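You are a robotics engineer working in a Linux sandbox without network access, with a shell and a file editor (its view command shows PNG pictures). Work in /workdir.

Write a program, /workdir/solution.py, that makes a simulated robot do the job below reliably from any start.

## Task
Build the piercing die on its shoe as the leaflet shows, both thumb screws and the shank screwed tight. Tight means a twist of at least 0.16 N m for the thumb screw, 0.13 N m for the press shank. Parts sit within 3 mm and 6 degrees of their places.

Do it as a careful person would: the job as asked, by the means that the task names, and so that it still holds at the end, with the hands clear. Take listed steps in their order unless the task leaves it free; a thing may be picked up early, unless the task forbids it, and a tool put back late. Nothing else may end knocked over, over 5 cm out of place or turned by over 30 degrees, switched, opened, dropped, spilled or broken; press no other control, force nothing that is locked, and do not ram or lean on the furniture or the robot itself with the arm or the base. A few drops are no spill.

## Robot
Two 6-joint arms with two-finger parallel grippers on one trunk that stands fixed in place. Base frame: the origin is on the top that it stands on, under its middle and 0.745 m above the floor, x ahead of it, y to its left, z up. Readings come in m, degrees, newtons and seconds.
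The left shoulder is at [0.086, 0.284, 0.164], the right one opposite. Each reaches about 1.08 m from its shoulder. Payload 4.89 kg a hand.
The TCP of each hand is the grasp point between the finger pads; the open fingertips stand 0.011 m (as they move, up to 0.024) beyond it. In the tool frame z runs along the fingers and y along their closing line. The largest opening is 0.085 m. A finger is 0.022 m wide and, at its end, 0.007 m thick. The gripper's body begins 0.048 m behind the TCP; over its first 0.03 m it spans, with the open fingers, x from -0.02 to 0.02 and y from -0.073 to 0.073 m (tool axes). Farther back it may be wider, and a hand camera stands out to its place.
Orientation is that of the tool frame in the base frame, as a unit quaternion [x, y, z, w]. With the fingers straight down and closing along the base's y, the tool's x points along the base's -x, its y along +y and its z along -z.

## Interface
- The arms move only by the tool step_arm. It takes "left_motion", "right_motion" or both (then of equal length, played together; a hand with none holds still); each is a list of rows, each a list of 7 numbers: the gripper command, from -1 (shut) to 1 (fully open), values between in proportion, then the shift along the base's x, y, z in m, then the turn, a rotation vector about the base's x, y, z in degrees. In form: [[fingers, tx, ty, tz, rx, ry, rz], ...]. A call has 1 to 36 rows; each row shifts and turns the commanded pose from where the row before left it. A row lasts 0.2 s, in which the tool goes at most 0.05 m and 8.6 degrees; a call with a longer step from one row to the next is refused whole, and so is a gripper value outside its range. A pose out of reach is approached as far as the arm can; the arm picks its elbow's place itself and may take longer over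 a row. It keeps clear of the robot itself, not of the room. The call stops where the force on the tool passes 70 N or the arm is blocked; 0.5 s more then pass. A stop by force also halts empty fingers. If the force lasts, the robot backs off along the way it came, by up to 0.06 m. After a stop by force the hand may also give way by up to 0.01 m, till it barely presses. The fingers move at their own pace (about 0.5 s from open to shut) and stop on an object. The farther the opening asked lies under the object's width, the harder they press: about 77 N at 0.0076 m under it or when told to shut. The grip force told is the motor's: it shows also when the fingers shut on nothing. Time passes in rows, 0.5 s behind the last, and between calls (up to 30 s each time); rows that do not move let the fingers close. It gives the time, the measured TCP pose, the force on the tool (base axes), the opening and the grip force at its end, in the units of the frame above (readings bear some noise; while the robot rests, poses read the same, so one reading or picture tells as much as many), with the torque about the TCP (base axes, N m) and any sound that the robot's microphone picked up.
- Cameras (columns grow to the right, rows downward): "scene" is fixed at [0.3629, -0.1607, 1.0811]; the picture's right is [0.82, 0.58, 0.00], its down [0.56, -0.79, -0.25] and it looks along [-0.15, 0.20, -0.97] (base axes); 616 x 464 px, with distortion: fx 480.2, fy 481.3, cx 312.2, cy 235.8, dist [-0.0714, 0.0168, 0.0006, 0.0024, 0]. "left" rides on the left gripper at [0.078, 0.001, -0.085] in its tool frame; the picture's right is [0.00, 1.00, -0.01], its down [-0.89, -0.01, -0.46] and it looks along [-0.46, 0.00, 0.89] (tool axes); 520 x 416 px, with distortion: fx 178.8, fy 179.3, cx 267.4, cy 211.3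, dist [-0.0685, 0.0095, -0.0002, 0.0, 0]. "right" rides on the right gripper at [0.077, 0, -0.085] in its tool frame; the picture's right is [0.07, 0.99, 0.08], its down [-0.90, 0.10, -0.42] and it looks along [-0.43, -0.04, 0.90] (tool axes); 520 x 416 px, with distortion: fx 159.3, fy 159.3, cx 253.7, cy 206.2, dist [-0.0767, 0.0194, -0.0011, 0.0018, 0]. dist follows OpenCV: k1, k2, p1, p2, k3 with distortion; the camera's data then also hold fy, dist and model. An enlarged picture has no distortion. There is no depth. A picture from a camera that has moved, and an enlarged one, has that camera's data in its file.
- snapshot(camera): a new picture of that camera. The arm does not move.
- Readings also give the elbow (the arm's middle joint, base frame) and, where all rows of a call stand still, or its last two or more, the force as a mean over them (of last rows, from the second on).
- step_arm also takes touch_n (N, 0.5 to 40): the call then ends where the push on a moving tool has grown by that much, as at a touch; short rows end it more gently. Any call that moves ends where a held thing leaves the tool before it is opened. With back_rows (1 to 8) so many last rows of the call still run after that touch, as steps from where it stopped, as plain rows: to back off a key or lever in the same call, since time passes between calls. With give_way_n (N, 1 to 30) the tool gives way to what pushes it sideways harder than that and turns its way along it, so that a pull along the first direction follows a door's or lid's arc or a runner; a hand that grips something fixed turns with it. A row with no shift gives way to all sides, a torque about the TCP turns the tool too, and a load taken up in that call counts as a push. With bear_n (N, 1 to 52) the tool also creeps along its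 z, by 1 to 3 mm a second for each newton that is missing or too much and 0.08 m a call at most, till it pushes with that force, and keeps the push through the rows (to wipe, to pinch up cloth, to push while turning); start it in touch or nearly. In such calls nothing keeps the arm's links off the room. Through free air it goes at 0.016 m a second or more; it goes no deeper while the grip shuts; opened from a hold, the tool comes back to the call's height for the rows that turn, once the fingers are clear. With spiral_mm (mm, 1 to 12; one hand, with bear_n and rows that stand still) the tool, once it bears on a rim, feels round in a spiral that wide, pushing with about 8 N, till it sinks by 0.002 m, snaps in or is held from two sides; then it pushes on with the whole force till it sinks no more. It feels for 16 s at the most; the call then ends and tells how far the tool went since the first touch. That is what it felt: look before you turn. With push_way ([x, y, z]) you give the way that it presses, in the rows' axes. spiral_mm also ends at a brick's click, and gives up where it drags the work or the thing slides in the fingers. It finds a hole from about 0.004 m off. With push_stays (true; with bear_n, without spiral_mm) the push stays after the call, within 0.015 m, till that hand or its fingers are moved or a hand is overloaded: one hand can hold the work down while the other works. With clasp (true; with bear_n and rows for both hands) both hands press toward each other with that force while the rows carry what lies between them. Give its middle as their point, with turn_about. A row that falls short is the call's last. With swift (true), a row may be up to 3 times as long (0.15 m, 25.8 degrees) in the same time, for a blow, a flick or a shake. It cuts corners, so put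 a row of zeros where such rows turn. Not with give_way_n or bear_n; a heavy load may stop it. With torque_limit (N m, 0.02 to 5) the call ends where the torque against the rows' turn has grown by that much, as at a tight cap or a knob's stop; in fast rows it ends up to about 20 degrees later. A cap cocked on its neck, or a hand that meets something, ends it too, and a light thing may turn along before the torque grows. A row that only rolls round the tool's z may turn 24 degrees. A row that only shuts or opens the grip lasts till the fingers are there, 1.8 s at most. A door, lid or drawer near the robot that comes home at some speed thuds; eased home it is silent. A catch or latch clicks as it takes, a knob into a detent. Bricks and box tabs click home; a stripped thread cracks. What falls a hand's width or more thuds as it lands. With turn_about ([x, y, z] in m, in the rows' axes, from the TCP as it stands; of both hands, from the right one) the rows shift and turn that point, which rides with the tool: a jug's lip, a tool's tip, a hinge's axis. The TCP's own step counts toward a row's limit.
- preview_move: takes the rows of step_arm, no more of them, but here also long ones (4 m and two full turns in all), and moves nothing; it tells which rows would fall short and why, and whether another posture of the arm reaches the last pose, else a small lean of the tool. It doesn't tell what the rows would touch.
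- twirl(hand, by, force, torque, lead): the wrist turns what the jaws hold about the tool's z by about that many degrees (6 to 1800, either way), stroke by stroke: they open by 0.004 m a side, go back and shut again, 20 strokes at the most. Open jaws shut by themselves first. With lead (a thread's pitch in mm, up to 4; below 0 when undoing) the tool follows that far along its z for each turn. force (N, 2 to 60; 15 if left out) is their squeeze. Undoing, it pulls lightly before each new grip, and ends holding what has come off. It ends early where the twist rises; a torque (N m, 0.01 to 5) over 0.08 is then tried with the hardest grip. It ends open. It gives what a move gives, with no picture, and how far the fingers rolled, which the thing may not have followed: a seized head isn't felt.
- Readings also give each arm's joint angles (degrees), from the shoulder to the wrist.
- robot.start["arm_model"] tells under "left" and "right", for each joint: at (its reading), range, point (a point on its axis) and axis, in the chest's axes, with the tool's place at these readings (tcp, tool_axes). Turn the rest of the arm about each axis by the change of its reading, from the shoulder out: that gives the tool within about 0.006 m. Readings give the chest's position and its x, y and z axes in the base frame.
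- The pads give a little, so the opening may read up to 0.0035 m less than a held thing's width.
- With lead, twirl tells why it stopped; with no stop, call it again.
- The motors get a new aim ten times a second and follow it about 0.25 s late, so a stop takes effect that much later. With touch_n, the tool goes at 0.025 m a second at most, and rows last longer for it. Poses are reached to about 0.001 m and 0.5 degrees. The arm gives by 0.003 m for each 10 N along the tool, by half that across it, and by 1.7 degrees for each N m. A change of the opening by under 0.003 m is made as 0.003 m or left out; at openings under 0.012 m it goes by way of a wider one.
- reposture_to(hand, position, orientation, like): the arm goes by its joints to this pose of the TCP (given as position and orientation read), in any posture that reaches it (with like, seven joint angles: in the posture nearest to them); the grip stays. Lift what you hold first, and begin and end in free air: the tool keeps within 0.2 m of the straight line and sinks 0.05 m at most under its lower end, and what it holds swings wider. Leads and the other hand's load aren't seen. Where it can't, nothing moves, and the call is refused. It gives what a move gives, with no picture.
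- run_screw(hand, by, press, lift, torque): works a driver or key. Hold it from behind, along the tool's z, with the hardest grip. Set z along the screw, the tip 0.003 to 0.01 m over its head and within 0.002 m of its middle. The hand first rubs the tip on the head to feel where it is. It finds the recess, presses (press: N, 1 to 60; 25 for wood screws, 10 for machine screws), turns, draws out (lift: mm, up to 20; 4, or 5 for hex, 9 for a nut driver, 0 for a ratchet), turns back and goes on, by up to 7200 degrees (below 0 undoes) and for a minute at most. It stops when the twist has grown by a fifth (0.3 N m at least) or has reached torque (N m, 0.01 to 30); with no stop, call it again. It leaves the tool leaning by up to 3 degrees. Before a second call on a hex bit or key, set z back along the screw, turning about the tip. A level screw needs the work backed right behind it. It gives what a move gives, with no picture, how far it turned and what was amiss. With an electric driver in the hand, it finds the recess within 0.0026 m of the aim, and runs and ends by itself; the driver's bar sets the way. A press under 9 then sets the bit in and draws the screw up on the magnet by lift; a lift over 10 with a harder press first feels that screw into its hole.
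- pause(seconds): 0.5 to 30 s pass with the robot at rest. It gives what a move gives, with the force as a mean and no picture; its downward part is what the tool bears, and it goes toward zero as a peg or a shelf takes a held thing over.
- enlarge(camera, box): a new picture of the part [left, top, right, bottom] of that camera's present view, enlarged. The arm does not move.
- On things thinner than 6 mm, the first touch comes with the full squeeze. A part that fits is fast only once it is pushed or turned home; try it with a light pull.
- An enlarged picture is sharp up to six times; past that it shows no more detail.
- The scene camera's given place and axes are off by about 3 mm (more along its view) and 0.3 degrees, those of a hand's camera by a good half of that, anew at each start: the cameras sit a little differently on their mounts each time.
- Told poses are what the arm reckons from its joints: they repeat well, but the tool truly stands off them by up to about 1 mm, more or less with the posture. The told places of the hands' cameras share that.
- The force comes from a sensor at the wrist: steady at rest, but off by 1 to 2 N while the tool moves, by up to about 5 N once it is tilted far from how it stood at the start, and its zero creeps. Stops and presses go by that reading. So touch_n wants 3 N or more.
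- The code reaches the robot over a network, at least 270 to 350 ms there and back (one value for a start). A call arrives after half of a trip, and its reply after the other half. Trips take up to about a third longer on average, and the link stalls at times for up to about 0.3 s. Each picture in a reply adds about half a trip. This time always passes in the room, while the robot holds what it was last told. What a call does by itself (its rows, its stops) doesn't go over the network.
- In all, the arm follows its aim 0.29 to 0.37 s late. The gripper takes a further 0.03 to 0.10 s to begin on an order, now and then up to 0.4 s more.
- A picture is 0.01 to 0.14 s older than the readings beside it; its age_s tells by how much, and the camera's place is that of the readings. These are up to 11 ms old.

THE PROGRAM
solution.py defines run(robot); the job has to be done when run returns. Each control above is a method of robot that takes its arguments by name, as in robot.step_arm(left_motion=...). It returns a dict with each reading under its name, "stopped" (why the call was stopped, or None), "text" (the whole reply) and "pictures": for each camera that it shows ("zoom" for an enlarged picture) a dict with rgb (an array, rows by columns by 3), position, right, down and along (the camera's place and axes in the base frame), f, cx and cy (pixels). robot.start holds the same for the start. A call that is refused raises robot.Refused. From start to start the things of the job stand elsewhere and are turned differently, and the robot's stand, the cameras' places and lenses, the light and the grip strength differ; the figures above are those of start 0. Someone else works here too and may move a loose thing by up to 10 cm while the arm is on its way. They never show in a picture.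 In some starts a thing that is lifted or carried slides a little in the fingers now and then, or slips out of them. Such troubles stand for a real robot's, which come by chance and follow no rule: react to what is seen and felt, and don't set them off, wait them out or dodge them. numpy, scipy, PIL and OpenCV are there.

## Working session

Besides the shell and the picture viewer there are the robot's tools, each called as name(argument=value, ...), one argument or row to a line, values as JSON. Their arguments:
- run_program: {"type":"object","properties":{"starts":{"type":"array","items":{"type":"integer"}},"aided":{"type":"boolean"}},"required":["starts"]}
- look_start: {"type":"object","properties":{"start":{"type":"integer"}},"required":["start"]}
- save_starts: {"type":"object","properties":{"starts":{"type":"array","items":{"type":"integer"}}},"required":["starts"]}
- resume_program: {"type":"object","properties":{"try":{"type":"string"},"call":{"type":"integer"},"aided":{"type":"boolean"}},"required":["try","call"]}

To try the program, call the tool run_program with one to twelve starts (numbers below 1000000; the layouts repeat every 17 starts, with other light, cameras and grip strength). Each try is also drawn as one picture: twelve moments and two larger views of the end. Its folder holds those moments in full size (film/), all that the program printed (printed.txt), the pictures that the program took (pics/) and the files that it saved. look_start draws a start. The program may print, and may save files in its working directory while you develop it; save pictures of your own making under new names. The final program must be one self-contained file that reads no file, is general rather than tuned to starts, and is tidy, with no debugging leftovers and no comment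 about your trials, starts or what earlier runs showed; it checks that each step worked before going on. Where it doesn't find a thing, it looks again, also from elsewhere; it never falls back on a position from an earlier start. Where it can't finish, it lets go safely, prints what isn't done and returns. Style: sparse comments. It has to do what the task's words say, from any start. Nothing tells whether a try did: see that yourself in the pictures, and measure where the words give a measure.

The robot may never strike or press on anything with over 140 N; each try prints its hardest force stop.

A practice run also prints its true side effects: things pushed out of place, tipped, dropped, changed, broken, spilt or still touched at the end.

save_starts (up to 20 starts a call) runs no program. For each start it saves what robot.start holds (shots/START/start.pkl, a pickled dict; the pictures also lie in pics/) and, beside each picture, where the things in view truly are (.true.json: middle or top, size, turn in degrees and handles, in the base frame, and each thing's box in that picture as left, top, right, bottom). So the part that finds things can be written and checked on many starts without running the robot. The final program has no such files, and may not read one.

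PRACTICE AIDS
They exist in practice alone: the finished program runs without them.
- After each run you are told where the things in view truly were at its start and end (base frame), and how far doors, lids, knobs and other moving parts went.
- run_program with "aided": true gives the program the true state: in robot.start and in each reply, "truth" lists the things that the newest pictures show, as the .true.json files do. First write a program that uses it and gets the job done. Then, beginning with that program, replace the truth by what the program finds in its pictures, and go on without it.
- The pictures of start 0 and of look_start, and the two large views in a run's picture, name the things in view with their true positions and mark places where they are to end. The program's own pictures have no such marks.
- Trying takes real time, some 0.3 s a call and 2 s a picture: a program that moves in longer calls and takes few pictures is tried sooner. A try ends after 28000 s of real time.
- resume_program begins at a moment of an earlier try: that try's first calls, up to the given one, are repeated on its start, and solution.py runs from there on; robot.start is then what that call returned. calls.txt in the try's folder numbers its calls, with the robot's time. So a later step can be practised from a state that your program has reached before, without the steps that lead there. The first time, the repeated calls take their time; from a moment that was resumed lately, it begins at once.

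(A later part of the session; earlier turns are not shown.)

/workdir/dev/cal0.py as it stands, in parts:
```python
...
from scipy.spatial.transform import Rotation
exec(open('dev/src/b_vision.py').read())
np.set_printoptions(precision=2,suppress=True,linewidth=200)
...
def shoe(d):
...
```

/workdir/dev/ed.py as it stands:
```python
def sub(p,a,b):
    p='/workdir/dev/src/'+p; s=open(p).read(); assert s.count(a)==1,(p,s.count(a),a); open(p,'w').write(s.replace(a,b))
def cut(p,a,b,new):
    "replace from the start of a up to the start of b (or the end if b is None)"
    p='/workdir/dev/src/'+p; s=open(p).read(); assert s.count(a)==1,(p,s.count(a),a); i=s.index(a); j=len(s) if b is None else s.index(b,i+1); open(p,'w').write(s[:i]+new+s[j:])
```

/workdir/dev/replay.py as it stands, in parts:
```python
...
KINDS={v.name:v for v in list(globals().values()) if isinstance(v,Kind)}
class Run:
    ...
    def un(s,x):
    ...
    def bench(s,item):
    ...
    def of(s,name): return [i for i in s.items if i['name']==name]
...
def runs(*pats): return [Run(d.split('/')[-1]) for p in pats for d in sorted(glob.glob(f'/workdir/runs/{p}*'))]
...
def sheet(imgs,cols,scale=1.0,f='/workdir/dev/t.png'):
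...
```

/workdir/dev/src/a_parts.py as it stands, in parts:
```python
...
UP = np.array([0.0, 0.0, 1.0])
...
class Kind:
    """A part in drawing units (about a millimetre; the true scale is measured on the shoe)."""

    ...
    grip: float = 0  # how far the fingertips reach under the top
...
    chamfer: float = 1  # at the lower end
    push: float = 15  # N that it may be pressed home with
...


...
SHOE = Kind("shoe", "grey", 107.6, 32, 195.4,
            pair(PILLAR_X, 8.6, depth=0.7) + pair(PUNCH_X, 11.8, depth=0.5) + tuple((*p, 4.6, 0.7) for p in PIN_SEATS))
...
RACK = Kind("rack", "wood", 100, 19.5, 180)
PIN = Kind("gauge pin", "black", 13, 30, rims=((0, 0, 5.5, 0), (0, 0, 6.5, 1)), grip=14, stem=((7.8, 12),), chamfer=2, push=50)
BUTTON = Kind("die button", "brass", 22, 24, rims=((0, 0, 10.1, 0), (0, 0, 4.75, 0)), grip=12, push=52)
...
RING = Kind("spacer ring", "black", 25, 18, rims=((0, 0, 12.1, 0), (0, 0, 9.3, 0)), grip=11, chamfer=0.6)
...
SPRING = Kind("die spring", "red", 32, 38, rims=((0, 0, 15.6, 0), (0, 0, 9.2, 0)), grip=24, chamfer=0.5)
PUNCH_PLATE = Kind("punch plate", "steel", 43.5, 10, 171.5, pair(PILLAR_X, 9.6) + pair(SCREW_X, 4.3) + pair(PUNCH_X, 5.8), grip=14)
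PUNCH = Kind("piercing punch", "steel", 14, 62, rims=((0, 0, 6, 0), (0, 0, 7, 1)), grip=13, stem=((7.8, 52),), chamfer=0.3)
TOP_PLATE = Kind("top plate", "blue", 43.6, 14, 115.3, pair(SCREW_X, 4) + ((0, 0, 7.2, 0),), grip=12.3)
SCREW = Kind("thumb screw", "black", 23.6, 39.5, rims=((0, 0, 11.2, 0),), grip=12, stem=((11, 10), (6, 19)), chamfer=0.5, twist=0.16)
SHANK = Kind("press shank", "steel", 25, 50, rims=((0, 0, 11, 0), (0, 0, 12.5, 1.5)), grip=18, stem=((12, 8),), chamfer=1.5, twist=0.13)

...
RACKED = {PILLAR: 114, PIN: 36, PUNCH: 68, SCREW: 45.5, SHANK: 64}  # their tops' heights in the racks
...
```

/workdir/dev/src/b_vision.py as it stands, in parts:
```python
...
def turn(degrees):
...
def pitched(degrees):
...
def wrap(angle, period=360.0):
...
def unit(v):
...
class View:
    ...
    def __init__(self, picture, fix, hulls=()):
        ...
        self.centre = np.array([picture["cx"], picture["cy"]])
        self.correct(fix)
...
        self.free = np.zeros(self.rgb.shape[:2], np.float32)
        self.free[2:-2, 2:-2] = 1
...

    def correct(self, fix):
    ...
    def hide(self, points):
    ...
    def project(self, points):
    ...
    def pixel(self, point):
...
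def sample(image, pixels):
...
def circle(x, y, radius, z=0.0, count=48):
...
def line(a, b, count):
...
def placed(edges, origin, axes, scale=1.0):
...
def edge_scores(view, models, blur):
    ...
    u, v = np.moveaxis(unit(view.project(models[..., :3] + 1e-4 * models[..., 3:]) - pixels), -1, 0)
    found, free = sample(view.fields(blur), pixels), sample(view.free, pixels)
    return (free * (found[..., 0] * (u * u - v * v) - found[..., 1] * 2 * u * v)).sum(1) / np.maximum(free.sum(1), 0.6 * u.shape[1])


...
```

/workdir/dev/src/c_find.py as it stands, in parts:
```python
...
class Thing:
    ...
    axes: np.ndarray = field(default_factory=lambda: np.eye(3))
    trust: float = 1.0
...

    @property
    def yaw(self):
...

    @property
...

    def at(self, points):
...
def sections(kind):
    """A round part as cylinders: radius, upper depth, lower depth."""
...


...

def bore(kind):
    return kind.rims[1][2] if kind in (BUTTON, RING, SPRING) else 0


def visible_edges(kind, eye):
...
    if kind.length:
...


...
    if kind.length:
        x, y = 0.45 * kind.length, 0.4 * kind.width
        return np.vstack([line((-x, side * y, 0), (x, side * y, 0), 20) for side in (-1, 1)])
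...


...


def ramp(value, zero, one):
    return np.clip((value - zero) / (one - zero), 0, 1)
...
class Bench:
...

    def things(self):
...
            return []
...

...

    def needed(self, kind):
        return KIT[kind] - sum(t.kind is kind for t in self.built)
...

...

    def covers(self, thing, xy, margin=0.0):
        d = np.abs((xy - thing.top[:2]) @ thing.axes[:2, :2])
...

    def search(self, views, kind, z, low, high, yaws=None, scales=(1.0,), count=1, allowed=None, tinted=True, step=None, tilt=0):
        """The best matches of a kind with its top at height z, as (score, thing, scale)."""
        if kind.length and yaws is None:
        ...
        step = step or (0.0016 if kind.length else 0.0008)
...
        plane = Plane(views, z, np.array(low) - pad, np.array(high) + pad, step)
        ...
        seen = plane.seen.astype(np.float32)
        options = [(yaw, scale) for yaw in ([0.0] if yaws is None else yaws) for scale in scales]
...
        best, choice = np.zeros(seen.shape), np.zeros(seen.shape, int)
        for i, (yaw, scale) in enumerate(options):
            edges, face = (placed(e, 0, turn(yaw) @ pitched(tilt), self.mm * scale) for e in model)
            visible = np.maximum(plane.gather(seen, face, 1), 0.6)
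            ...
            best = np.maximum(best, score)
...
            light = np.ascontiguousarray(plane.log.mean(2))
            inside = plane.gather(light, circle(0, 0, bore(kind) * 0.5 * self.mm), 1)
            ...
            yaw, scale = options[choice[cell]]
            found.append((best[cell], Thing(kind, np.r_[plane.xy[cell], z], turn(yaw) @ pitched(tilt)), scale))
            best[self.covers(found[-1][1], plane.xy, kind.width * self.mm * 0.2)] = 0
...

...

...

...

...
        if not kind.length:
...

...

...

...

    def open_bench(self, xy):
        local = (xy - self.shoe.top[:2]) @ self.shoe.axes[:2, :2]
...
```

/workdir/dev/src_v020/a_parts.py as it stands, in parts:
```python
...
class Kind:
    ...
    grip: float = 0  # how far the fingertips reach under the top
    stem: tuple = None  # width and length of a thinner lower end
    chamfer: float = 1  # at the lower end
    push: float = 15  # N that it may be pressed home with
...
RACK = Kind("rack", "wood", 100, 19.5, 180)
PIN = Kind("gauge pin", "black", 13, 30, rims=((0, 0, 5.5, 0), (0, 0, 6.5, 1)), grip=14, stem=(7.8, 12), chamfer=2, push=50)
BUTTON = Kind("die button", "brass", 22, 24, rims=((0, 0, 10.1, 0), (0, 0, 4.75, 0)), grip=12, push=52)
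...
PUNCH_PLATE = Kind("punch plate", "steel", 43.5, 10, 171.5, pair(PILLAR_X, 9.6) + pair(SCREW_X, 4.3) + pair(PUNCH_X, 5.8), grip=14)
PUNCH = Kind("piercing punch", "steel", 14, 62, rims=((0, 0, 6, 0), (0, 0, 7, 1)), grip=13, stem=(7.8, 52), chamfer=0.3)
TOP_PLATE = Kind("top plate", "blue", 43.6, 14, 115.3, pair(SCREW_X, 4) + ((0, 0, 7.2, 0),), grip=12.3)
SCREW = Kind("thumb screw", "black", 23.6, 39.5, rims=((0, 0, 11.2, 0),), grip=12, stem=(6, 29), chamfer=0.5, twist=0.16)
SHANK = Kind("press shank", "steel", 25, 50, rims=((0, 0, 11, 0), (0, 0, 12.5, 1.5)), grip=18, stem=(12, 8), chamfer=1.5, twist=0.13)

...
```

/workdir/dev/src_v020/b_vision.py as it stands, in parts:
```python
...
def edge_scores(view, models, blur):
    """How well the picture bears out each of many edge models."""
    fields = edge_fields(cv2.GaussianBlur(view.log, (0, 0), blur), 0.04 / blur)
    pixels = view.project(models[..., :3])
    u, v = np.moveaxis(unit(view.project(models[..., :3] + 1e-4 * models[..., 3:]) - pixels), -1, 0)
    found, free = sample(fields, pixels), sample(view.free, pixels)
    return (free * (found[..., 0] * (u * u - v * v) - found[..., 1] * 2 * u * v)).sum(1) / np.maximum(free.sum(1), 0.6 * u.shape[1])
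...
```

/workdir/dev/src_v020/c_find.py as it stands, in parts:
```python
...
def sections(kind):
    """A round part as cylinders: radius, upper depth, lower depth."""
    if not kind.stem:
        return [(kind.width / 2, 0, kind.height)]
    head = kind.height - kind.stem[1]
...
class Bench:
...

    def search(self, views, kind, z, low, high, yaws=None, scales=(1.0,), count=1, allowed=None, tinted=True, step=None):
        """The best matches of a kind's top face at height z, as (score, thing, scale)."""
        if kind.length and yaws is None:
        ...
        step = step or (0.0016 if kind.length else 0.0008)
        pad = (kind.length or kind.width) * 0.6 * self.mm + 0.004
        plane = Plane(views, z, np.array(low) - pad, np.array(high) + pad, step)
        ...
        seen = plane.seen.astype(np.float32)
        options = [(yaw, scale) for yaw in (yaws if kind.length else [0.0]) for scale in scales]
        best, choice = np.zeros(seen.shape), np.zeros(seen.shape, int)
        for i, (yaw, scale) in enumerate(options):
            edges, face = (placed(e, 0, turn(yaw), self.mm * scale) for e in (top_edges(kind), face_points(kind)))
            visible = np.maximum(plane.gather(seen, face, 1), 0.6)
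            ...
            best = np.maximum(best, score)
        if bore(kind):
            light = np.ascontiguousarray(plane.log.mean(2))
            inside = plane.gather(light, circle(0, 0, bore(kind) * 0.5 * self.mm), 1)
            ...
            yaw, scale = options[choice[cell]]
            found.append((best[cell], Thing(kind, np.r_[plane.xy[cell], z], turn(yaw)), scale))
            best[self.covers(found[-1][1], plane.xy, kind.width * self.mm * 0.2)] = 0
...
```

View /workdir/dev/t.png

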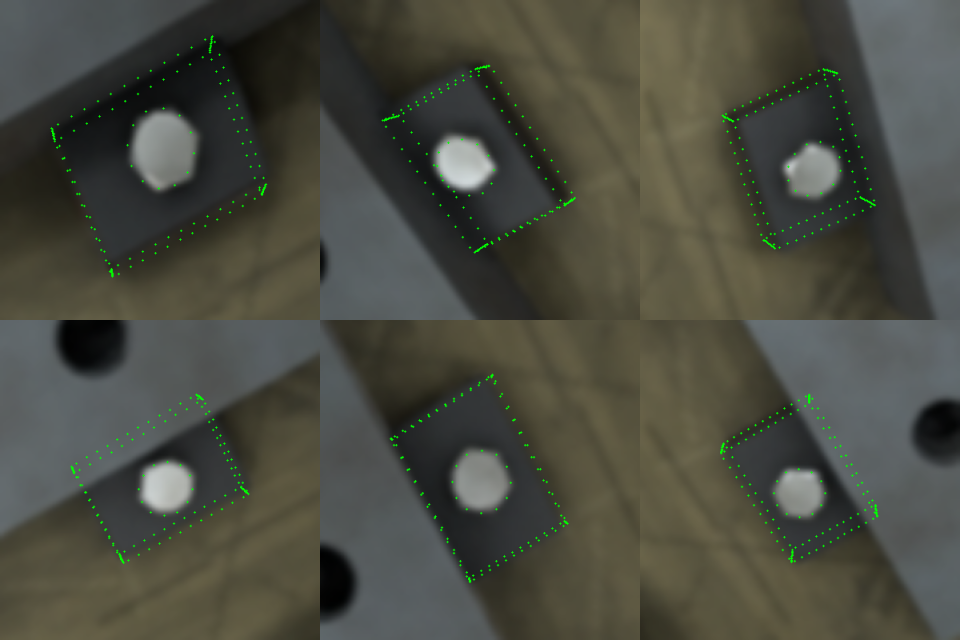

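View /workdir/dev/t2.png

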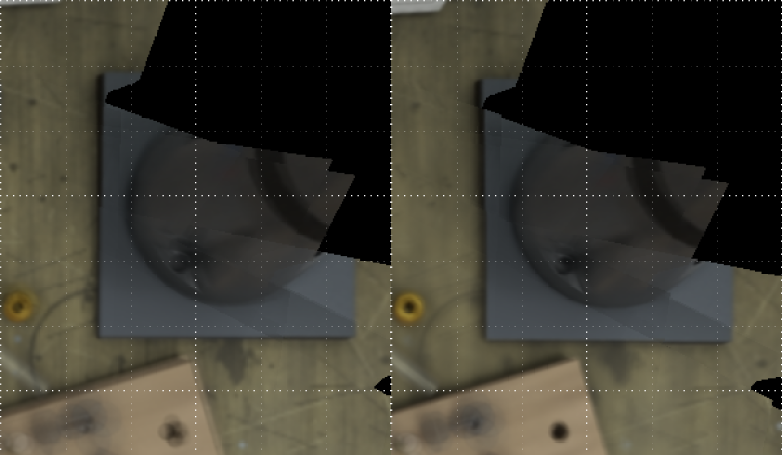

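```bash
cd /workdir && cp -r dev/src dev/src_v020
cat > /tmp/e1.py <<'E'
exec(open('/workdir/dev/ed.py').read())
sub('a_parts.py','    stem: tuple = None  # width and length of a thinner lower end\n','    stem: tuple = ()  # width and length of each thinner piece under the head\n')
sub('a_parts.py','stem=(7.8, 12)','stem=((7.8, 12),)')
sub('a_parts.py','stem=(7.8, 52)','stem=((7.8, 52),)')
sub('a_parts.py','stem=(6, 29)','stem=((11, 10), (6, 19))')
sub('a_parts.py','stem=(12, 8)','stem=((12, 8),)')
sub('a_parts.py','RACK = Kind(','CLAMP = Kind("clamp", "black", 38, 14, 28)\nFOOT = Kind("arm foot", "black", 210, 11, 210)\nRACK = Kind(')

sub('b_vision.py','''        self.correct(fix)
        self.free''','''        self.correct(fix)
        self.fields = cache(lambda blur: edge_fields(cv2.GaussianBlur(self.log, (0, 0), blur), 0.04 / blur))
        self.free''')
sub('b_vision.py','''    fields = edge_fields(cv2.GaussianBlur(view.log, (0, 0), blur), 0.04 / blur)
''','')
sub('b_vision.py','found, free = sample(fields, pixels)','found, free = sample(view.fields(blur), pixels)')

sub('c_find.py','''    trust: float = 1.0

    @property
    def yaw(self):
        return np.degrees(np.arctan2(self.axes[1, 0], self.axes[0, 0]))
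''','''    trust: float = 1.0
    fallen: bool = False

    @property
    def yaw(self):
        return np.degrees(np.arctan2(-self.axes[0, 1], self.axes[1, 1]))

    @property
    def tilt(self):
        return np.degrees(np.arccos(np.clip(self.axes[2, 2], -1, 1)))
''')
cut('c_find.py','''    if not kind.stem:
        return [(kind.width''','\n\n@cache','''    depths = kind.height - np.cumsum([0] + [length for _, length in kind.stem[::-1]])[::-1]
    radii = [kind.width / 2] + [width / 2 for width, _ in kind.stem]
    return list(zip(radii, [0, *depths], depths))
''')
cut('c_find.py','def visible_edges','def ramp','''def bore(kind):
    return kind.rims[1][2] if kind in (BUTTON, RING, SPRING) else 0


def visible_edges(kind, eye):
    """The edges of a part as seen from `eye`, a place in its own frame."""
    if kind.length:
        return top_edges(kind)
    edges = [top_edges(kind)] + [circle(0, 0, bore(kind), -kind.height)] * bool(bore(kind))
    bearing, distance = np.arctan2(eye[1], eye[0]), np.hypot(*eye[:2])
    for radius, upper, lower in sections(kind):
        lower -= kind.chamfer * (lower == kind.height)
        edges.append(circle(0, 0, radius, -lower))
        for side in (-1, 1) if distance > radius else ():
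            a = bearing + side * np.arccos(radius / distance)
            x, y = radius * np.cos(a), radius * np.sin(a)
            edges.append(line((x, y, -upper - 1), (x, y, -lower), int((lower - upper) / 3) + 10))
    edges = np.vstack(edges)
    sight = unit(eye - edges[:, :3])
    rays = edges[:, :3] + np.geomspace(1.5, 100, 14)[:, None, None] * sight
    off_axis, depth = np.hypot(rays[..., 0], rays[..., 1]), -rays[..., 2]
    hidden = np.any([(off_axis < radius - 0.3) & (depth > upper - 0.2) & (depth < lower + 0.2)
                     for radius, upper, lower in sections(kind)], axis=(0, 1))
    return edges[~hidden & (np.abs((sight * edges[:, 3:]).sum(1)) < 0.95)]


def face_points(kind, tilt=0):
    """Points that show a part's colour from above."""
    if kind.length:
        x, y = 0.45 * kind.length, 0.4 * kind.width
        return np.vstack([line((-x, side * y, 0), (x, side * y, 0), 20) for side in (-1, 1)])
    radius, _, head = sections(kind)[0]
    if 45 < tilt < 135:
        return np.vstack([line((0, y * radius, -2), (0, y * radius, 2 - head), 8) for y in (-0.4, 0, 0.4)])
    return circle(0, 0, (radius + bore(kind)) / 2, -head * (tilt > 90), 16)


def lying_tilt(kind):
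    """The tilt of a round part that lies on its side."""
    return {PUNCH: 87, SCREW: 73}.get(kind, 90)


''')
cut('c_find.py','''    def things(self):''','''    def needed''','''    def things(self):
        if self.shoe is None:
            return []
        clamps = [Thing(CLAMP, self.shoe.at(np.array([x, 0, CLAMP.height - SHOE.height]) * self.mm), self.shoe.axes) for x in (-112, 112)]
        feet = [Thing(FOOT, np.r_[base, self.rest_height(FOOT)]) for base in BASES.values()]
        return [self.shoe] + clamps + feet + self.racks + self.loose + self.built

    def floor(self, xy):
        return max([self.level] + [t.top[2] for t in self.things() if t.kind.length and self.covers(t, xy)])

''')
sub('c_find.py','''    def covers(self''','''    def middle(self, thing):
        return thing.at(-UP * thing.kind.height * self.mm / 2)

    def covers(self''')
sub('c_find.py','count=1, allowed=None, tinted=True, step=None):\n        """The best matches of a kind\'s top face at height z,','count=1, allowed=None, tinted=True, step=None, tilt=0):\n        """The best matches of a kind with its top at height z,')
sub('c_find.py','pad = (kind.length or kind.width) * 0.6 * self.mm + 0.004','pad = max(0.6 * kind.length, 0.6 * kind.width, kind.height * bool(tilt)) * self.mm + 0.004')
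sub('c_find.py','for yaw in (yaws if kind.length else [0.0]) for scale in scales]\n','for yaw in ([0.0] if yaws is None else yaws) for scale in scales]\n        model = visible_edges(kind, 1e5 * pitched(tilt)[2]) if tilt else top_edges(kind), face_points(kind, tilt)\n')
sub('c_find.py','placed(e, 0, turn(yaw), self.mm * scale) for e in (top_edges(kind), face_points(kind)))','placed(e, 0, turn(yaw) @ pitched(tilt), self.mm * scale) for e in model)')
sub('c_find.py','        if bore(kind):\n','        if bore(kind) and not tilt:\n')
sub('c_find.py','Thing(kind, np.r_[plane.xy[cell], z], turn(yaw)), scale','Thing(kind, np.r_[plane.xy[cell], z], turn(yaw) @ pitched(tilt)), scale')
sub('c_find.py','''    def open_bench(self''','''    def trace(self, views, guess, spread=(0.004, 0.004, 0.005, 7, 7, 7)):
        """Fits a part that may lie anyhow; `spread` is how far it may stray and turn. Its trust tells how well it fits."""
        kind, random = guess.kind, np.random.default_rng(0)
        centre = np.r_[0, 0, -kind.height / 2, 0, 0, 0]
        spread = np.array(spread) * np.repeat([1, min(1, 50 / max(kind.length, kind.height))], 3)

        def models(changes, view):
            axes = Rotation.from_rotvec(changes[:, 3:], degrees=True).as_matrix() @ guess.axes
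            edges = ((shown[view] - centre).reshape(-1, 3) @ axes.transpose(0, 2, 1)).reshape(len(axes), -1, 6)
            return edges * np.repeat([self.mm, 1], 3) + np.r_[self.middle(guess), 0, 0, 0]

        def scores(changes, blur):
            return np.sort([edge_scores(v, models(changes, v), max(round(blur / v.pixel(guess.top)), 1)) for v in views], axis=0)

        for share in (1, 1, 0.6, 0.4, 0.25, 0.15, 0.08):
            shown = {view: visible_edges(kind, guess.local(view.place) / self.mm) for view in views}
            changes = random.normal(size=(150, 6)) * spread * share * np.linspace(0, 1, 150)[:, None] ** 0.5
            quality = np.average(scores(changes, 0.0012 * share), 0, np.r_[0.5, np.ones(len(views) - 1)])
            best = changes[quality.argmax()]
            axes = Rotation.from_rotvec(best[3:], degrees=True).as_matrix() @ guess.axes
            guess = Thing(kind, self.middle(guess) + best[:3] - axes @ centre[:3] * self.mm, axes, quality.max(), fallen=True)
        if not kind.length:
            guess.axes = turn(np.degrees(np.arctan2(guess.axes[1, 2], guess.axes[0, 2]))) @ pitched(guess.tilt)
        face = guess.at(face_points(kind, guess.tilt)[:, :3] * self.mm)
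        tints = [likeness(kind.colour, sample(v.log, v.project(face)[None]) - self.white).mean() for v in views]
        guess.trust *= ramp(np.median(tints), 0.15, 0.6)
        return guess

    def find_fallen(self, views, kind, low, high, seeds):
        """Where an unknown part may be in this area, likeliest first: upright, head down or lying, on whatever is there."""
        def is_new(thing):
            middle = self.middle(thing)
            inside = [t for t in self.things() if self.covers(t, middle[:2], -0.002) and
                      -0.015 * (t.kind is kind or not t.kind.length) < t.top[2] - max(middle[2], thing.top[2]) < t.kind.height * self.mm]
            return middle[2] > self.level and not inside

        def look(z, where, tilt=0, **options):
            return self.search(views, kind, z, low, high, count=4, allowed=where, tilt=tilt, **options)

        matches = look(self.rest_height(kind), None)
        for supports in ([], self.racks, [self.shoe], [t for t in self.built if t.kind.length][-1:]):
            def over(xy):
                taken = [self.covers(t, xy) for t in self.loose + self.built if t.kind is kind]
                return ~np.any(taken, axis=0) & (np.any([self.covers(t, xy, 0.03) for t in supports], axis=0) | (not supports))

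            z = supports[0].top[2] if supports else self.level
            matches += look(z + kind.height * self.mm, over)
            if kind.stem:
                matches += look(z + sections(kind)[0][2] * self.mm, over, 180)
            if not kind.length:
                yaws = np.arange(0, 360 if kind.stem else 180, min(500 / kind.height, 12))
                matches += look(z + kind.width * self.mm / 2, over, lying_tilt(kind), yaws=yaws, step=kind.width * self.mm / 10)
        guesses = sorted((m for m in matches if m[0] > 0.15 and is_new(m[1])), key=lambda match: -match[0])
        traced = [self.trace(views, guess) for guess in seeds + [thing for _, thing, _ in guesses[:20]]]
        found = []
        for thing in sorted(filter(is_new, traced), key=lambda t: -t.trust):
            if thing.trust > 0.25 and all(np.linalg.norm(self.middle(thing) - self.middle(t)) > 0.015 for t in found):
                found.append(thing)
        return found

    def open_bench(self''')
E
python3 /tmp/e1.py
cat > dev/y3.py <<'E'
exec(open('/workdir/dev/replay.py').read())
sel=sys.argv[1:]
for R in runs('021'):
    r=R.name[-3:]
    for i,it in enumerate(R.of('drop')):
        if sel and r not in sel and '%s:%d'%(r,i) not in sel: continue
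        b=R.bench(it); t=it['truth'][0] if it['truth'] else None; kind=KINDS[it['kind']]
        V=R.un(it['wide']); t0=time.time(); F=b.find_fallen(V,kind,it['at'][:2]-0.19,it['at'][:2]+0.19,[])
        o=[]
        for f in F[:4]:
            m=b.middle(f); tag=''
            if t and np.linalg.norm(m-t['centre'])<0.012: tag='*e%.1f '%(np.linalg.norm(m-t['centre'])*1e3)
            elif any(np.linalg.norm(m-c)<0.012 for c in it['others']): tag='old '
            else: tag='(%d,%d,%d)'%tuple((m-[0,0,b.level])*1e3)
            o.append('%st%.0f %.2f'%(tag,f.tilt,f.trust))
        print(r,i,kind.name.split()[-1 if not kind.length else 0],'t%s d%d'%(t['tilt'],np.linalg.norm(np.array(t['centre'][:2])-it['at'][:2])*1e3) if t else '-','%.0fs'%(time.time()-t0),' | '.join(o),flush=True)
E
export OMP_NUM_THREADS=1 OPENBLAS_NUM_THREADS=1; (timeout 550 python3 dev/y3.py 140 141 142 > /tmp/a.txt 2>&1 & timeout 550 python3 dev/y3.py 143 144 145 > /tmp/b.txt 2>&1; wait); cat /tmp/a.txt /tmp/b.txt
```

```text
140 0 pin t90 d113 6s (180,68,32)t158 0.31 | (152,88,24)t17 0.26
140 1 spring t0 d72 2s *e2.7 t2 0.71
140 2 punch t87 d82 8s (146,-81,35)t167 0.33 | (146,137,42)t175 0.26
140 3 top t180 d166 2s 
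140 4 ring t0 d47 3s *e5.4 t12 0.59
140 5 stripper t5 d41 3s *e3.9 t6 0.45 | (189,-101,3)t14 0.27
140 6 pin t0 d73 6s *e7.1 t3 0.44 | (158,-109,27)t26 0.40 | (140,-80,27)t173 0.36
140 7 shank - 4s (281,181,41)t12 0.65 | (289,179,25)t15 0.36 | (268,182,32)t23 0.34 | (282,178,61)t158 0.28
140 8 screw - 3s (145,48,21)t6 0.60 | (149,2,17)t13 0.53 | (228,53,22)t7 0.32 | (144,50,42)t7 0.31
140 9 button t0 d32 3s *e5.8 t18 0.60 | (247,-98,12)t23 0.37 | (293,14,24)t112 0.27 | (224,-123,37)t115 0.25
140 10 pillar t90 d6 6s *e11.0 t84 0.31 | *e9.2 t88 0.27
140 11 button t0 d80 2s *e3.7 t9 0.65 | old t20 0.52
140 12 ring t90 d64 2s (142,50,31)t21 0.45 | old t16 0.39
140 13 pillar t0 d70 6s (143,-60,35)t93 0.44 | *e6.1 t2 0.42 | (177,12,43)t86 0.31
141 0 shank - 4s (128,211,23)t14 0.51 | (266,316,39)t8 0.31 | (133,208,42)t13 0.26
141 1 spring t0 d42 2s (216,112,3)t11 0.42
141 2 pin t27 d33 6s (123,-211,19)t15 0.40 | (116,-213,37)t164 0.27
141 3 screw - 4s (261,334,21)t14 0.34
141 4 spring t0 d65 2s old t6 0.61 | *e10.9 t24 0.39
141 5 punch t87 d45 7s *e6.3 t88 0.26 | (142,120,42)t161 0.26
141 6 pillar t90 d292 6s 
141 7 pin t90 d88 5s (183,-21,18)t14 0.37 | (157,-120,22)t9 0.28
141 8 button t180 d81 2s *e6.1 t14 0.37
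141 9 ring t90 d139 2s (227,36,6)t26 0.38
141 10 screw - 3s (119,222,23)t12 0.45 | (230,279,29)t18 0.32
141 11 ring t0 d3 2s *e5.1 t48 0.42 | (142,-10,37)t3 0.36
141 12 stripper t0 d25 2s 
141 13 punch t87 d97 6s (138,131,44)t173 0.30 | *e8.0 t87 0.28 | (139,61,71)t177 0.25
142 0 punch t0 d29 7s *e5.3 t10 0.40 | (172,131,34)t171 0.31
142 1 button t90 d90 2s 
142 2 screw - 3s (276,256,22)t24 0.53 | (270,254,35)t8 0.26 | (267,248,49)t15 0.25
142 3 pin t90 d41 5s (202,-34,26)t34 0.38
142 4 stripper t0 d93 2s 
142 5 pin t90 d34 5s (174,-48,20)t14 0.31 | (224,70,35)t152 0.30
142 6 pillar t90 d15 5s *e7.7 t100 0.29 | (186,52,53)t1 0.28
142 7 pin t90 d40 5s (220,73,18)t16 0.48
142 8 button t0 d68 2s *e5.1 t4 0.52 | (292,-164,8)t18 0.26
142 9 ring t0 d72 2s *e5.5 t19 0.53 | (198,45,53)t96 0.28
142 10 punch t13 d13 2s *e4.8 t10 0.29
142 11 screw - 3s (316,245,34)t8 0.59 | (325,248,20)t15 0.52 | (333,76,9)t10 0.27
142 12 spring t0 d50 1s *e4.3 t11 0.56
142 13 spring t0 d34 2s old t2 0.75 | *e3.6 t9 0.65
143 0 pin t0 d63 6s *e4.6 t16 0.29
143 1 shank - 4s (239,330,38)t10 0.45 | (276,295,36)t8 0.29
143 2 pillar t90 d30 6s *e7.3 t83 0.34
143 3 pin t0 d80 6s (154,-83,28)t15 0.32 | old t14 0.30 | (159,-46,47)t7 0.28 | (187,32,18)t10 0.25
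143 4 screw - 4s 
143 5 button t0 d33 3s *e5.0 t18 0.67
143 6 spring t0 d69 2s *e11.7 t24 0.28 | *e9.7 t66 0.25
144 0 button t0 d37 3s *e2.1 t13 0.69
144 1 pin t0 d20 6s (142,-90,17)t28 0.38 | *e5.3 t4 0.36 | (279,-174,41)t169 0.28 | (154,-92,45)t9 0.26
144 2 punch t87 d31 8s 
144 3 spring t90 d152 2s *e7.7 t79 0.31 | *e10.9 t81 0.30
144 4 pillar t90 d28 6s (87,58,38)t94 0.41 | (86,73,41)t94 0.30 | (141,85,46)t4 0.25
144 5 shank - 4s (188,130,1)t88 0.30
144 6 pillar t0 d76 6s *e7.4 t3 0.40
144 7 pin t90 d58 5s old t4 0.30
144 8 screw - 4s (133,42,19)t8 0.63 | (140,-5,18)t14 0.53 | (138,-1,36)t9 0.31 | (126,127,16)t20 0.28
144 9 ring t180 d82 2s *e5.6 t30 0.49 | (139,-3,30)t6 0.47
144 10 punch t0 d63 7s *e5.9 t8 0.59 | (113,123,64)t164 0.37 | (203,134,33)t178 0.30 | (126,114,38)t164 0.25
144 11 spring t0 d69 2s *e6.3 t11 0.49
144 12 stripper t0 d67 2s 
145 0 button t0 d64 2s 
145 1 punch t0 d60 2s 
145 2 punch t0 d29 7s *e6.3 t10 0.52
145 3 top t0 d37 1s *e3.5 t5 0.31
145 4 ring t92 d27 2s (176,-16,42)t16 0.31 | *e6.2 t127 0.27 | (201,39,29)t6 0.27 | (189,-145,35)t29 0.26
145 5 pin t90 d60 5s 
145 6 stripper t172 d154 2s *e5.1 t5 0.36 | *e11.6 t11 0.36
145 7 shank - 4s (331,400,14)t113 0.28
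145 8 punch t76 d10 7s (177,-18,59)t6 0.41 | (202,86,40)t170 0.28
145 9 ring t0 d63 2s 
145 10 pin t90 d43 5s (189,-103,25)t7 0.68 | (233,-62,21)t14 0.43 | (201,41,31)t156 0.42 | (165,-12,38)t133 0.33
145 11 screw t72 d149 3s (276,-3,20)t20 0.26
145 12 pin t90 d14 5s (234,-53,20)t20 0.38 | (191,-106,30)t144 0.31
145 13 spring t0 d28 1s *e2.7 t8 0.72
```

```bash
cd /workdir && cat > dev/y4.py <<'E'
exec(open('/workdir/dev/replay.py').read())
RR={R.name[-3:]:R for R in runs('021')}
def crop(v,e,c=None,size=None):
    P=v.project(e[:,:3]); c=P.mean(0); size=int(max(np.ptp(P,axis=0).max()*1.5,60)); k=300/size
    im=cv2.getRectSubPix(v.rgb.clip(0,255).astype(np.uint8),(size,size),tuple(c)); im=cv2.resize(im,(300,300),interpolation=cv2.INTER_CUBIC)
    for p in (P-c)*k+149.5: cv2.circle(im,tuple(p.round().astype(int).tolist()),1,(0,255,0),-1)
    return im
imgs=[]
for a in sys.argv[1:]:
    r,i=a.split(':'); R=RR[r]; it=R.of('drop')[int(i)]; b=R.bench(it); kind=KINDS[it['kind']]; V=R.un(it['wide'])
    G=[]; tr=Bench.trace
    def t2(s,v,g,*a,**k): r=tr(s,v,g,*a,**k); G.append((g,r)); return r
    Bench.trace=t2; F=b.find_fallen(V,kind,it['at'][:2]-0.19,it['at'][:2]+0.19,[]); Bench.trace=tr
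    c=np.array(it['truth'][0]['centre']) if it['truth'] else b.middle(F[0])
    k=min(range(len(G)),key=lambda k:np.linalg.norm(b.middle(G[k][0])-c)); g,f=G[k]
    print(a,'rank',k,(b.middle(g)-c)*1e3,g.tilt,(b.middle(f)-c)*1e3,f.tilt,f.trust,[v.pixel(c)*1e3 for v in V])
    for v in V: imgs.append(crop(v,placed(visible_edges(kind,f.local(v.place)/b.mm),f.top,f.axes,b.mm)))
sheet(imgs,6,0.66)
E
python3 dev/y4.py 140:0 140:2 140:9 140:10 141:12 145:0
```

```text
140:0 rank 14 [-2.73  0.21 -0.47] 90.0 [-2.19  6.5  -7.45] 96.8491708310191 0.10247321735004458 [1.0266241418194753, 0.7556061221242242, 1.0487671265115515]
140:2 rank 12 [ 0.73 -2.93 -0.56] 87.0 [  0.94 -10.14  -9.07] 61.5047186050318 0.16396506141691905 [0.8720026145157632, 0.9106772548279716, 0.7669759242935578]
140:9 rank 0 [-0.37 -0.47 -0.15] 0.0 [ 5.08  0.36 -2.71] 17.56589577990673 0.6032554213596818 [0.8998451006828018, 0.8296071805768066, 0.8924824730382083]
140:10 rank 0 [-0.13  1.14 -0.06] 90.0 [3.23 4.32 7.4 ] 88.20845378630554 0.2719537436415396 [0.8047361598199368, 0.800224704570741, 0.8159443240927228]
141:12 rank 0 [0.16 0.56 0.75] 0.0 [-6.44 -4.67  6.08] 6.608340524579546 0.051390130180694514 [0.7314753426114631, 0.7688273638336304, 0.7534717673385481]
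145:0 rank 0 [ 0.1  -0.1  -0.18] 0.0 [-3.46 -7.93 11.78] 26.402057126138903 0.20239425511664572 [0.9195890665363614, 0.7981025056806328, 0.9344926595198308]
```

View /workdir/dev/t.png

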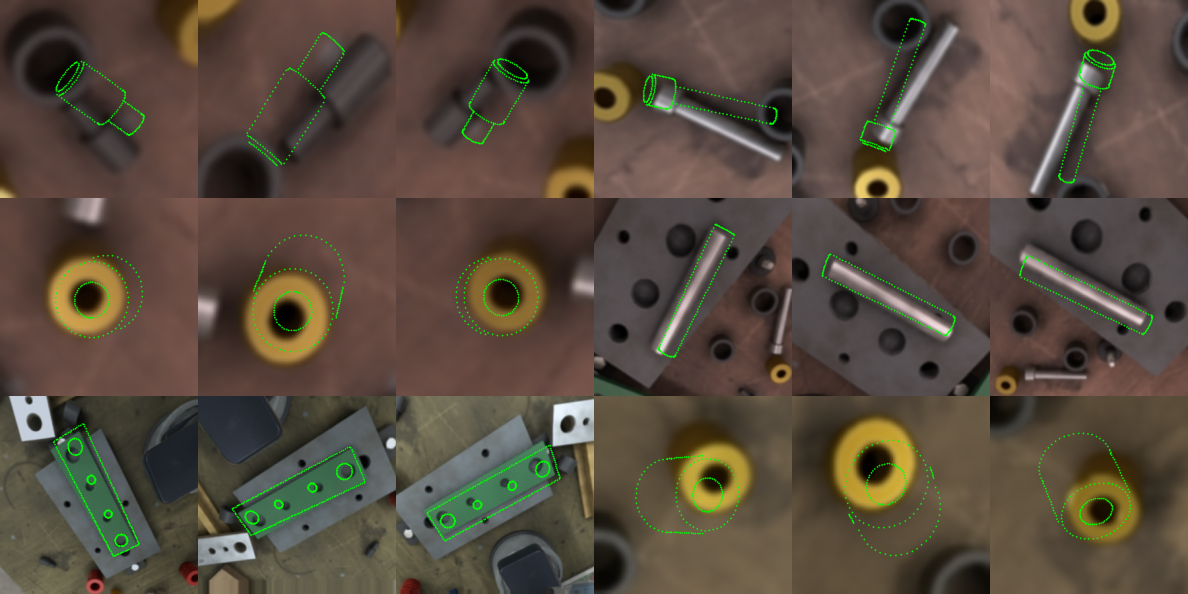

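```bash
cd /workdir && cat > /tmp/e1.py <<'E'
exec(open('/workdir/dev/ed.py').read())
sub('c_find.py','''            return edges * np.repeat([self.mm, 1], 3) + np.r_[self.middle(guess), 0, 0, 0]
''','''            edges[..., :3] = edges[..., :3] * self.mm + self.middle(guess) + changes[:, None, :3]
            return edges
''')
E
python3 /tmp/e1.py; sed -i 's/F\[:4\]/F[:3]/' dev/y3.py
cat > dev/y3.sh <<'E'
export OMP_NUM_THREADS=1 OPENBLAS_NUM_THREADS=1; (timeout 550 python3 /workdir/dev/$1 140 141 142 > /tmp/a.txt 2>&1 & timeout 550 python3 /workdir/dev/$1 143 144 145 > /tmp/b.txt 2>&1; wait); cat /tmp/a.txt /tmp/b.txt
E
sh dev/y3.sh y3.py | sed -E 's/( \*e[^|]*)\|.* ([0-9.]+) \|.*/\1 next \2/'
```

```text
140 0 pin t90 d113 5s (146,94,23)t22 0.73 | *e4.4 t118 0.34 | (147,86,53)t174 0.28
140 1 spring t0 d72 2s *e1.8 t1 0.81
140 2 punch t87 d82 7s (146,131,38)t167 0.58 | *e1.5 t91 0.50 | (137,-81,35)t168 0.35
140 3 top t180 d166 2s *e1.5 t1 0.88
140 4 ring t0 d47 2s *e4.3 t13 0.58  next 0.58
140 5 stripper t5 d41 2s *e2.9 t4 0.83
140 6 pin t0 d73 5s (156,-108,20)t20 0.66 | *e0.8 t1 0.64 | (248,-88,29)t166 0.57
140 7 shank - 4s (277,178,43)t2 0.73 | (275,176,60)t170 0.35
140 8 screw - 3s (144,2,11)t2 0.88 | (145,52,11)t4 0.86 | (232,56,15)t14 0.53
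140 9 button t0 d32 2s *e1.7 t4 0.86  next 0.44
140 10 pillar t90 d6 5s *e1.0 t91 0.69
140 11 button t0 d80 2s *e1.9 t1 0.83  next 0.80
140 12 ring t90 d64 2s (143,2,26)t24 0.65 | old t11 0.64 | (147,53,34)t92 0.42
140 13 pillar t0 d70 5s *e1.0 t0 0.56  next 0.54
141 0 shank - 4s (130,207,16)t1 0.71 | (145,137,19)t11 0.33 | (130,208,54)t174 0.30
141 1 spring t0 d42 2s *e1.1 t0 0.81
141 2 pin t27 d33 5s (141,-47,25)t22 0.64 | (119,-209,18)t161 0.58 | (142,-162,36)t168 0.45
141 3 screw - 3s (264,331,13)t9 0.49 | (272,324,28)t71 0.47 | (129,207,22)t11 0.27
141 4 spring t0 d65 2s *e1.3 t1 0.79  next 0.73
141 5 punch t87 d45 6s (139,129,38)t175 0.51 | *e0.7 t91 0.43 | (128,201,23)t6 0.30
141 6 pillar t90 d292 5s (155,-160,32)t96 0.49 | (140,-70,29)t88 0.48 | (135,-6,58)t3 0.31
141 7 pin t90 d88 5s (139,-51,17)t21 0.70 | (156,-122,20)t19 0.50 | (153,-79,44)t17 0.40
141 8 button t180 d81 2s *e0.8 t1 0.80
141 9 ring t90 d139 2s (221,39,7)t2 0.68 | (140,42,26)t10 0.64 | (140,-6,28)t15 0.56
141 10 screw - 3s (120,218,20)t13 0.75 | (230,280,12)t4 0.54 | (138,132,22)t174 0.27
141 11 ring t0 d3 2s (141,-6,27)t15 0.64 | (140,43,25)t21 0.64 | *e1.3 t6 0.60
141 12 stripper t0 d25 2s *e1.7 t1 0.69
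141 13 punch t87 d97 7s (136,125,40)t171 0.63 | *e0.5 t85 0.55 | (145,206,33)t170 0.38
142 0 punch t0 d29 7s *e2.3 t2 0.64  next 0.54
142 1 button t90 d90 2s *e2.5 t76 0.52  next 0.28
142 2 screw - 4s (270,248,24)t5 0.69 | (312,71,14)t10 0.34 | (186,98,44)t161 0.31
142 3 pin t90 d41 5s (197,-39,17)t20 0.80 | (314,60,24)t148 0.66 | (202,-42,37)t165 0.60
142 4 stripper t0 d93 2s *e1.2 t0 0.70
142 5 pin t90 d34 5s (172,-45,24)t7 0.67 | (185,83,43)t157 0.43 | (191,41,37)t16 0.38
142 6 pillar t90 d15 5s *e0.7 t92 0.60  next 0.28
142 7 pin t90 d40 5s (183,92,24)t21 0.70 | (170,-46,24)t13 0.63 | (313,63,18)t162 0.58
142 8 button t0 d68 2s *e2.0 t3 0.82 | old t88 0.57
142 9 ring t0 d72 2s *e2.3 t2 0.66  next 0.50
142 10 punch t13 d13 2s *e2.3 t1 0.92 | (165,96,40)t2 0.27
142 11 screw - 4s (319,244,27)t4 0.74 | (336,76,16)t2 0.43 | (316,75,11)t178 0.29
142 12 spring t0 d50 2s *e1.3 t0 0.75
142 13 spring t0 d34 2s old t1 0.78 | *e0.9 t1 0.78
143 0 pin t0 d63 5s *e0.5 t1 0.65  next 0.33
143 1 shank - 4s (242,327,46)t3 0.64
143 2 pillar t90 d30 5s *e4.1 t92 0.46 | (163,60,57)t4 0.26
143 3 pin t0 d80 5s (154,-79,20)t20 0.72 | *e1.2 t3 0.67 | old t1 0.67
143 4 screw - 4s (134,48,21)t28 0.38 | (142,96,18)t166 0.33 | (315,-21,15)t5 0.29
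143 5 button t0 d33 2s *e1.4 t1 0.85  next 0.36
143 6 spring t0 d69 2s *e1.3 t1 0.73
144 0 button t0 d37 2s *e1.3 t3 0.80 | (305,-87,10)t1 0.70
144 1 pin t0 d20 5s (142,-86,7)t16 0.73 | *e2.1 t0 0.72 | (138,-211,18)t163 0.57
144 2 punch t87 d31 7s *e2.6 t89 0.49  next 0.41
144 3 spring t90 d152 2s *e2.4 t91 0.60 | (259,29,27)t15 0.28
144 4 pillar t90 d28 5s *e1.0 t90 0.64  next 0.35
144 5 shank - 4s (186,124,16)t71 0.36 | (-7,38,9)t71 0.32 | (175,-38,44)t107 0.30
144 6 pillar t0 d76 5s *e1.1 t0 0.67  next 0.44
144 7 pin t90 d58 5s old t1 0.71 | (144,-87,18)t168 0.62 | (104,-179,18)t165 0.45
144 8 screw - 3s (136,-9,13)t13 0.87 | (133,38,11)t7 0.86 | (132,40,34)t177 0.47
144 9 ring t180 d82 2s *e1.7 t5 0.67  next 0.63
144 10 punch t0 d63 6s *e3.4 t3 0.65  next 0.54
144 11 spring t0 d69 2s *e2.2 t1 0.71
144 12 stripper t0 d67 2s 
145 0 button t0 d64 2s *e0.3 t1 0.84 | (293,174,28)t118 0.28
145 1 punch t0 d60 2s *e2.1 t0 0.93 | (173,4,32)t2 0.25
145 2 punch t0 d29 7s *e1.6 t2 0.69  next 0.43
145 3 top t0 d37 2s *e1.7 t1 0.85
145 4 ring t92 d27 2s *e5.4 t13 0.46  next 0.44
145 5 pin t90 d60 5s (187,-102,22)t6 0.60 | (177,-17,35)t24 0.53 | (193,-142,36)t165 0.37
145 6 stripper t172 d154 2s *e2.2 t1 0.70
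145 7 shank - 4s (338,392,10)t89 0.38
145 8 punch t76 d10 7s (201,82,37)t174 0.44 | (176,-20,57)t2 0.43 | (178,-39,56)t179 0.33
145 9 ring t0 d63 2s *e1.9 t4 0.66  next 0.44
145 10 pin t90 d43 5s (189,-103,23)t9 0.73 | (184,-54,24)t6 0.64 | (187,-100,49)t172 0.44
145 11 screw t72 d149 3s (199,4,15)t8 0.57 | old t7 0.54 | (199,40,30)t175 0.36
145 12 pin t90 d14 5s (182,-60,26)t23 0.79 | (188,-105,25)t17 0.76 | (200,81,24)t6 0.48
145 13 spring t0 d28 2s *e1.1 t1 0.79
```

```bash
cd /workdir && cat > /tmp/e1.py <<'E'
exec(open('/workdir/dev/ed.py').read())
sub('a_parts.py','Kind("clamp", "black", 38, 14, 28)','Kind("clamp", "black", 38, 14, 28, ((0, 0, 8, 0),))')
cut('c_find.py','    def find_fallen','    def open_bench','''    def blank_known(self, views):
        """Hides the known round parts and holes, which could be taken for a fallen part."""
        for view, thing in product(views, self.things()):
            if not thing.kind.length:
                view.hide(thing.at(surface(thing.kind) * self.mm * [1.1, 1.1, 1]))
            for x, y, radius, depth in thing.kind.rims:
                view.hide(thing.at(circle(x, y, radius + 2, -depth)[:, :3] * self.mm))

    def is_possible(self, thing):
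        """Whether a part could be there, where nothing else is."""
        if thing.kind in RACKED and thing.tilt < 12 and abs(thing.top[2] - self.rest_height(thing.kind)) < 0.004:
            points = thing.top[None]
        else:
            points = thing.at(-UP * thing.kind.height * self.mm * np.array([[0.1], [0.5], [0.9]]))
        for other in self.things():
            depth = other.top[2] - points[:, 2]
            if (self.covers(other, points[:, :2], -0.004) & (depth > 0.003) & (depth < other.kind.height * self.mm)).any():
                return False
        return points[:, 2].min() > self.level - 0.003

    def find_fallen(self, views, kind, low, high):
        """Where an unknown part may be in this area, likeliest first: upright, head down or lying, on whatever is there."""
        def look(z, supports, tilt=0, **options):
            def over(xy):
                return np.any([self.covers(t, xy, 0.03) for t in supports], axis=0) | (not supports)

            matches = self.search(views, kind, z, low, high, count=6, allowed=over, tilt=tilt, **options)
            return [thing for score, thing, _ in matches if score > 0.15 and self.is_possible(thing)][:3]

        guesses = look(self.rest_height(kind), self.racks) if kind in RACKED else []
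        for supports in filter(None, [self.racks, [self.shoe], [t for t in self.built if t.kind.length][-1:]]), [[]]:
            pass
        for supports in [[], *filter(None, [self.racks, [self.shoe], [t for t in self.built if t.kind.length][-1:]])]:
            z = supports[0].top[2] if supports else self.level
            guesses += look(z + kind.height * self.mm, supports)
            if kind.stem:
                guesses += look(z + sections(kind)[0][2] * self.mm, supports, 180)
            if not kind.length:
                yaws = np.arange(0, 360 if kind.stem else 180, min(500 / kind.height, 12))
                guesses += look(z + kind.width * self.mm / 2, supports, lying_tilt(kind), yaws=yaws, step=kind.width * self.mm / 14)
        found = []
        for thing in sorted((self.trace(views, guess, SP) for guess in guesses), key=lambda t: -t.trust):
            if thing.trust > 0.2 and self.is_possible(thing) and all(np.linalg.norm(self.middle(thing) - self.middle(t)) > 0.015 for t in found):
                found.append(thing)
        return found

''')
sub('c_find.py','''        for supports in filter(None, [self.racks, [self.shoe], [t for t in self.built if t.kind.length][-1:]]), [[]]:
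            pass
''','')
sub('c_find.py','guess, SP)','guess, (0.002, 0.002, 0.001, 1.5, 1.5, 7))')
sub('c_find.py','''            found.append((best[cell], Thing(kind, np.r_[plane.xy[cell], z], turn''','''            top = np.r_[plane.xy[cell], z - (tilt == 180) * sections(kind)[0][2] * self.mm]
            found.append((best[cell], Thing(kind, top, turn''')
E
python3 /tmp/e1.py
cat > dev/y3.py <<'E'
exec(open('/workdir/dev/replay.py').read())
sel=sys.argv[1:]; good=[]
EXTRA={'140:7':(277,178,38,0),'140:8':(232,56,19,180),'141:0':(130,207,24,180),'141:3':(272,324,26,73),'142:2':(270,248,24,0),'142:11':(319,244,24,0),'143:1':(242,327,38,0),'144:5':(186,124,12,90),'145:7':(338,392,12,90)}
def truth_of(r,i,it,b):
    if it['truth']: return it['truth'][0]
    e=EXTRA.get('%s:%d'%(r,i)); return e and dict(centre=np.array(e[:3])/1e3+[0,0,b.level],tilt=e[3])
if __name__=='__main__':
  for R in runs('021'):
    r=R.name[-3:]; olds=[]
    for i,it in enumerate(R.of('drop')):
        b=R.bench(it); t=truth_of(r,i,it,b); kind=KINDS[it['kind']]
        if t: olds.append(np.array(t['centre']))
        if sel and r not in sel and '%s:%d'%(r,i) not in sel: continue
        V=R.un(it['wide']); t0=time.time(); b.blank_known(V); F=b.find_fallen(V,kind,it['at'][:2]-0.19,it['at'][:2]+0.19)
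        o=[]
        for f in F:
            m=b.middle(f); tag=''
            if t and np.linalg.norm(m-t['centre'])<0.012: tag='*e%.1f '%(np.linalg.norm(m-t['centre'])*1e3)
            elif any(np.linalg.norm((m-c)[:2])<0.015 for c in olds): continue
            else: tag='(%d,%d,%d)'%tuple((m-[0,0,b.level])*1e3)
            o.append('%st%.0f %.2f'%(tag,f.tilt,f.trust))
        nm=kind.name.split()[-1 if not kind.length else 0]
        if o and o[0][0]=='*' and abs(wrap(float(o[0].split()[1][1:])-t['tilt'],360 if kind.stem else 180))<15: good.append('%s%d:%s/%s'%(nm[:3],t['tilt'],o[0][-2:],o[1][-2:] if o[1:] else '')); continue
        print(r,i,nm,'t%s d%d'%(t['tilt'],np.linalg.norm(np.array(t['centre'][:2])-it['at'][:2])*1e3) if t else '-','%.0fs'%(time.time()-t0),' | '.join(o[:3]),flush=True)
  print('good',len(good),*good)
E
sh dev/y3.sh y3.py
```

```text
140 0 pin t90 d113 6s (139,-72,36)t92 0.41 | *e5.0 t179 0.22
140 8 screw t180 d77 4s (208,70,17)t2 0.34 | (210,73,48)t177 0.22 | (164,-70,38)t68 0.22
141 0 shank t180 d67 5s *e5.3 t2 0.70 | (166,106,42)t90 0.24 | (148,424,10)t88 0.24
141 2 pin t27 d33 6s *e5.6 t5 0.30 | (105,-72,32)t92 0.27 | (163,-108,48)t6 0.26
141 6 pillar t90 d292 7s (131,-148,36)t92 0.52 | (154,-158,37)t91 0.47 | (139,-69,35)t89 0.40
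141 9 ring t90 d139 2s (221,39,7)t1 0.71 | (218,42,34)t1 0.39 | (129,128,12)t86 0.29
141 10 screw - 5s (226,291,27)t71 0.49 | (225,274,37)t2 0.36
142 3 pin t90 d41 6s (314,60,14)t5 0.48 | (168,-68,36)t92 0.25 | *e11.9 t177 0.24
142 5 pin t90 d34 6s (316,63,14)t174 0.47 | (247,-50,33)t92 0.28 | (214,-83,34)t91 0.28
142 7 pin t90 d40 6s (314,62,11)t4 0.65 | (164,-5,46)t175 0.30 | (145,24,37)t92 0.22
good 32 spr0:81/ pun87:58/23 top180:88/ rin0:59/38 str5:79/ pin0:64/59 sha0:73/ but0:86/42 pil90:68/29 but0:83/43 rin90:63/36 pil0:55/32 spr0:81/ scr73:45/ spr0:79/25 pun87:47/29 pin90:34/27 but180:80/23 rin0:52/46 str0:69/ pun87:55/36 pun0:63/27 but90:51/27 scr0:73/ str0:71/ pil90:59/40 but0:84/31 rin0:66/26 pun13:92/ scr0:70/39 spr0:75/ spr0:77/
143 4 screw - 4s (247,141,6)t72 0.32 | (238,146,19)t175 0.25
144 7 pin t90 d58 6s *e11.7 t178 0.44
144 8 screw - 4s (227,133,14)t2 0.42 | (67,119,6)t78 0.28 | (132,114,34)t73 0.24
144 12 stripper t0 d67 1s 
145 4 ring t92 d27 2s (176,-18,35)t4 0.42 | *e11.8 t2 0.37 | (195,-144,13)t5 0.27
145 5 pin t90 d60 6s (197,-120,33)t88 0.46 | (190,-141,16)t3 0.42 | *e0.6 t88 0.39
145 8 punch t76 d10 8s (176,-20,58)t1 0.43 | (187,-4,56)t178 0.38 | *e7.8 t88 0.36
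145 10 pin t90 d43 6s (188,-101,39)t179 0.47 | (197,-117,33)t91 0.41 | (193,-139,16)t5 0.38
145 11 screw t72 d149 5s (195,-144,17)t4 0.36 | *e1.6 t76 0.34 | (187,-100,45)t176 0.32
145 12 pin t90 d14 6s (164,-14,36)t94 0.48 | (180,-14,40)t3 0.44 | (188,-100,39)t174 0.38
good 24 pin0:66/26 sha0:61/22 pil90:45/ pin0:66/27 but0:85/48 spr0:73/ but0:82/70 pin0:72/20 pun87:46/31 spr90:60/23 pil90:65/50 sha90:28/23 pil0:66/43 rin180:67/42 pun0:64/45 spr0:71/ but0:84/29 pun0:93/25 pun0:69/25 top0:85/ str172:69/ sha90:38/ rin0:65/31 spr0:80/
```

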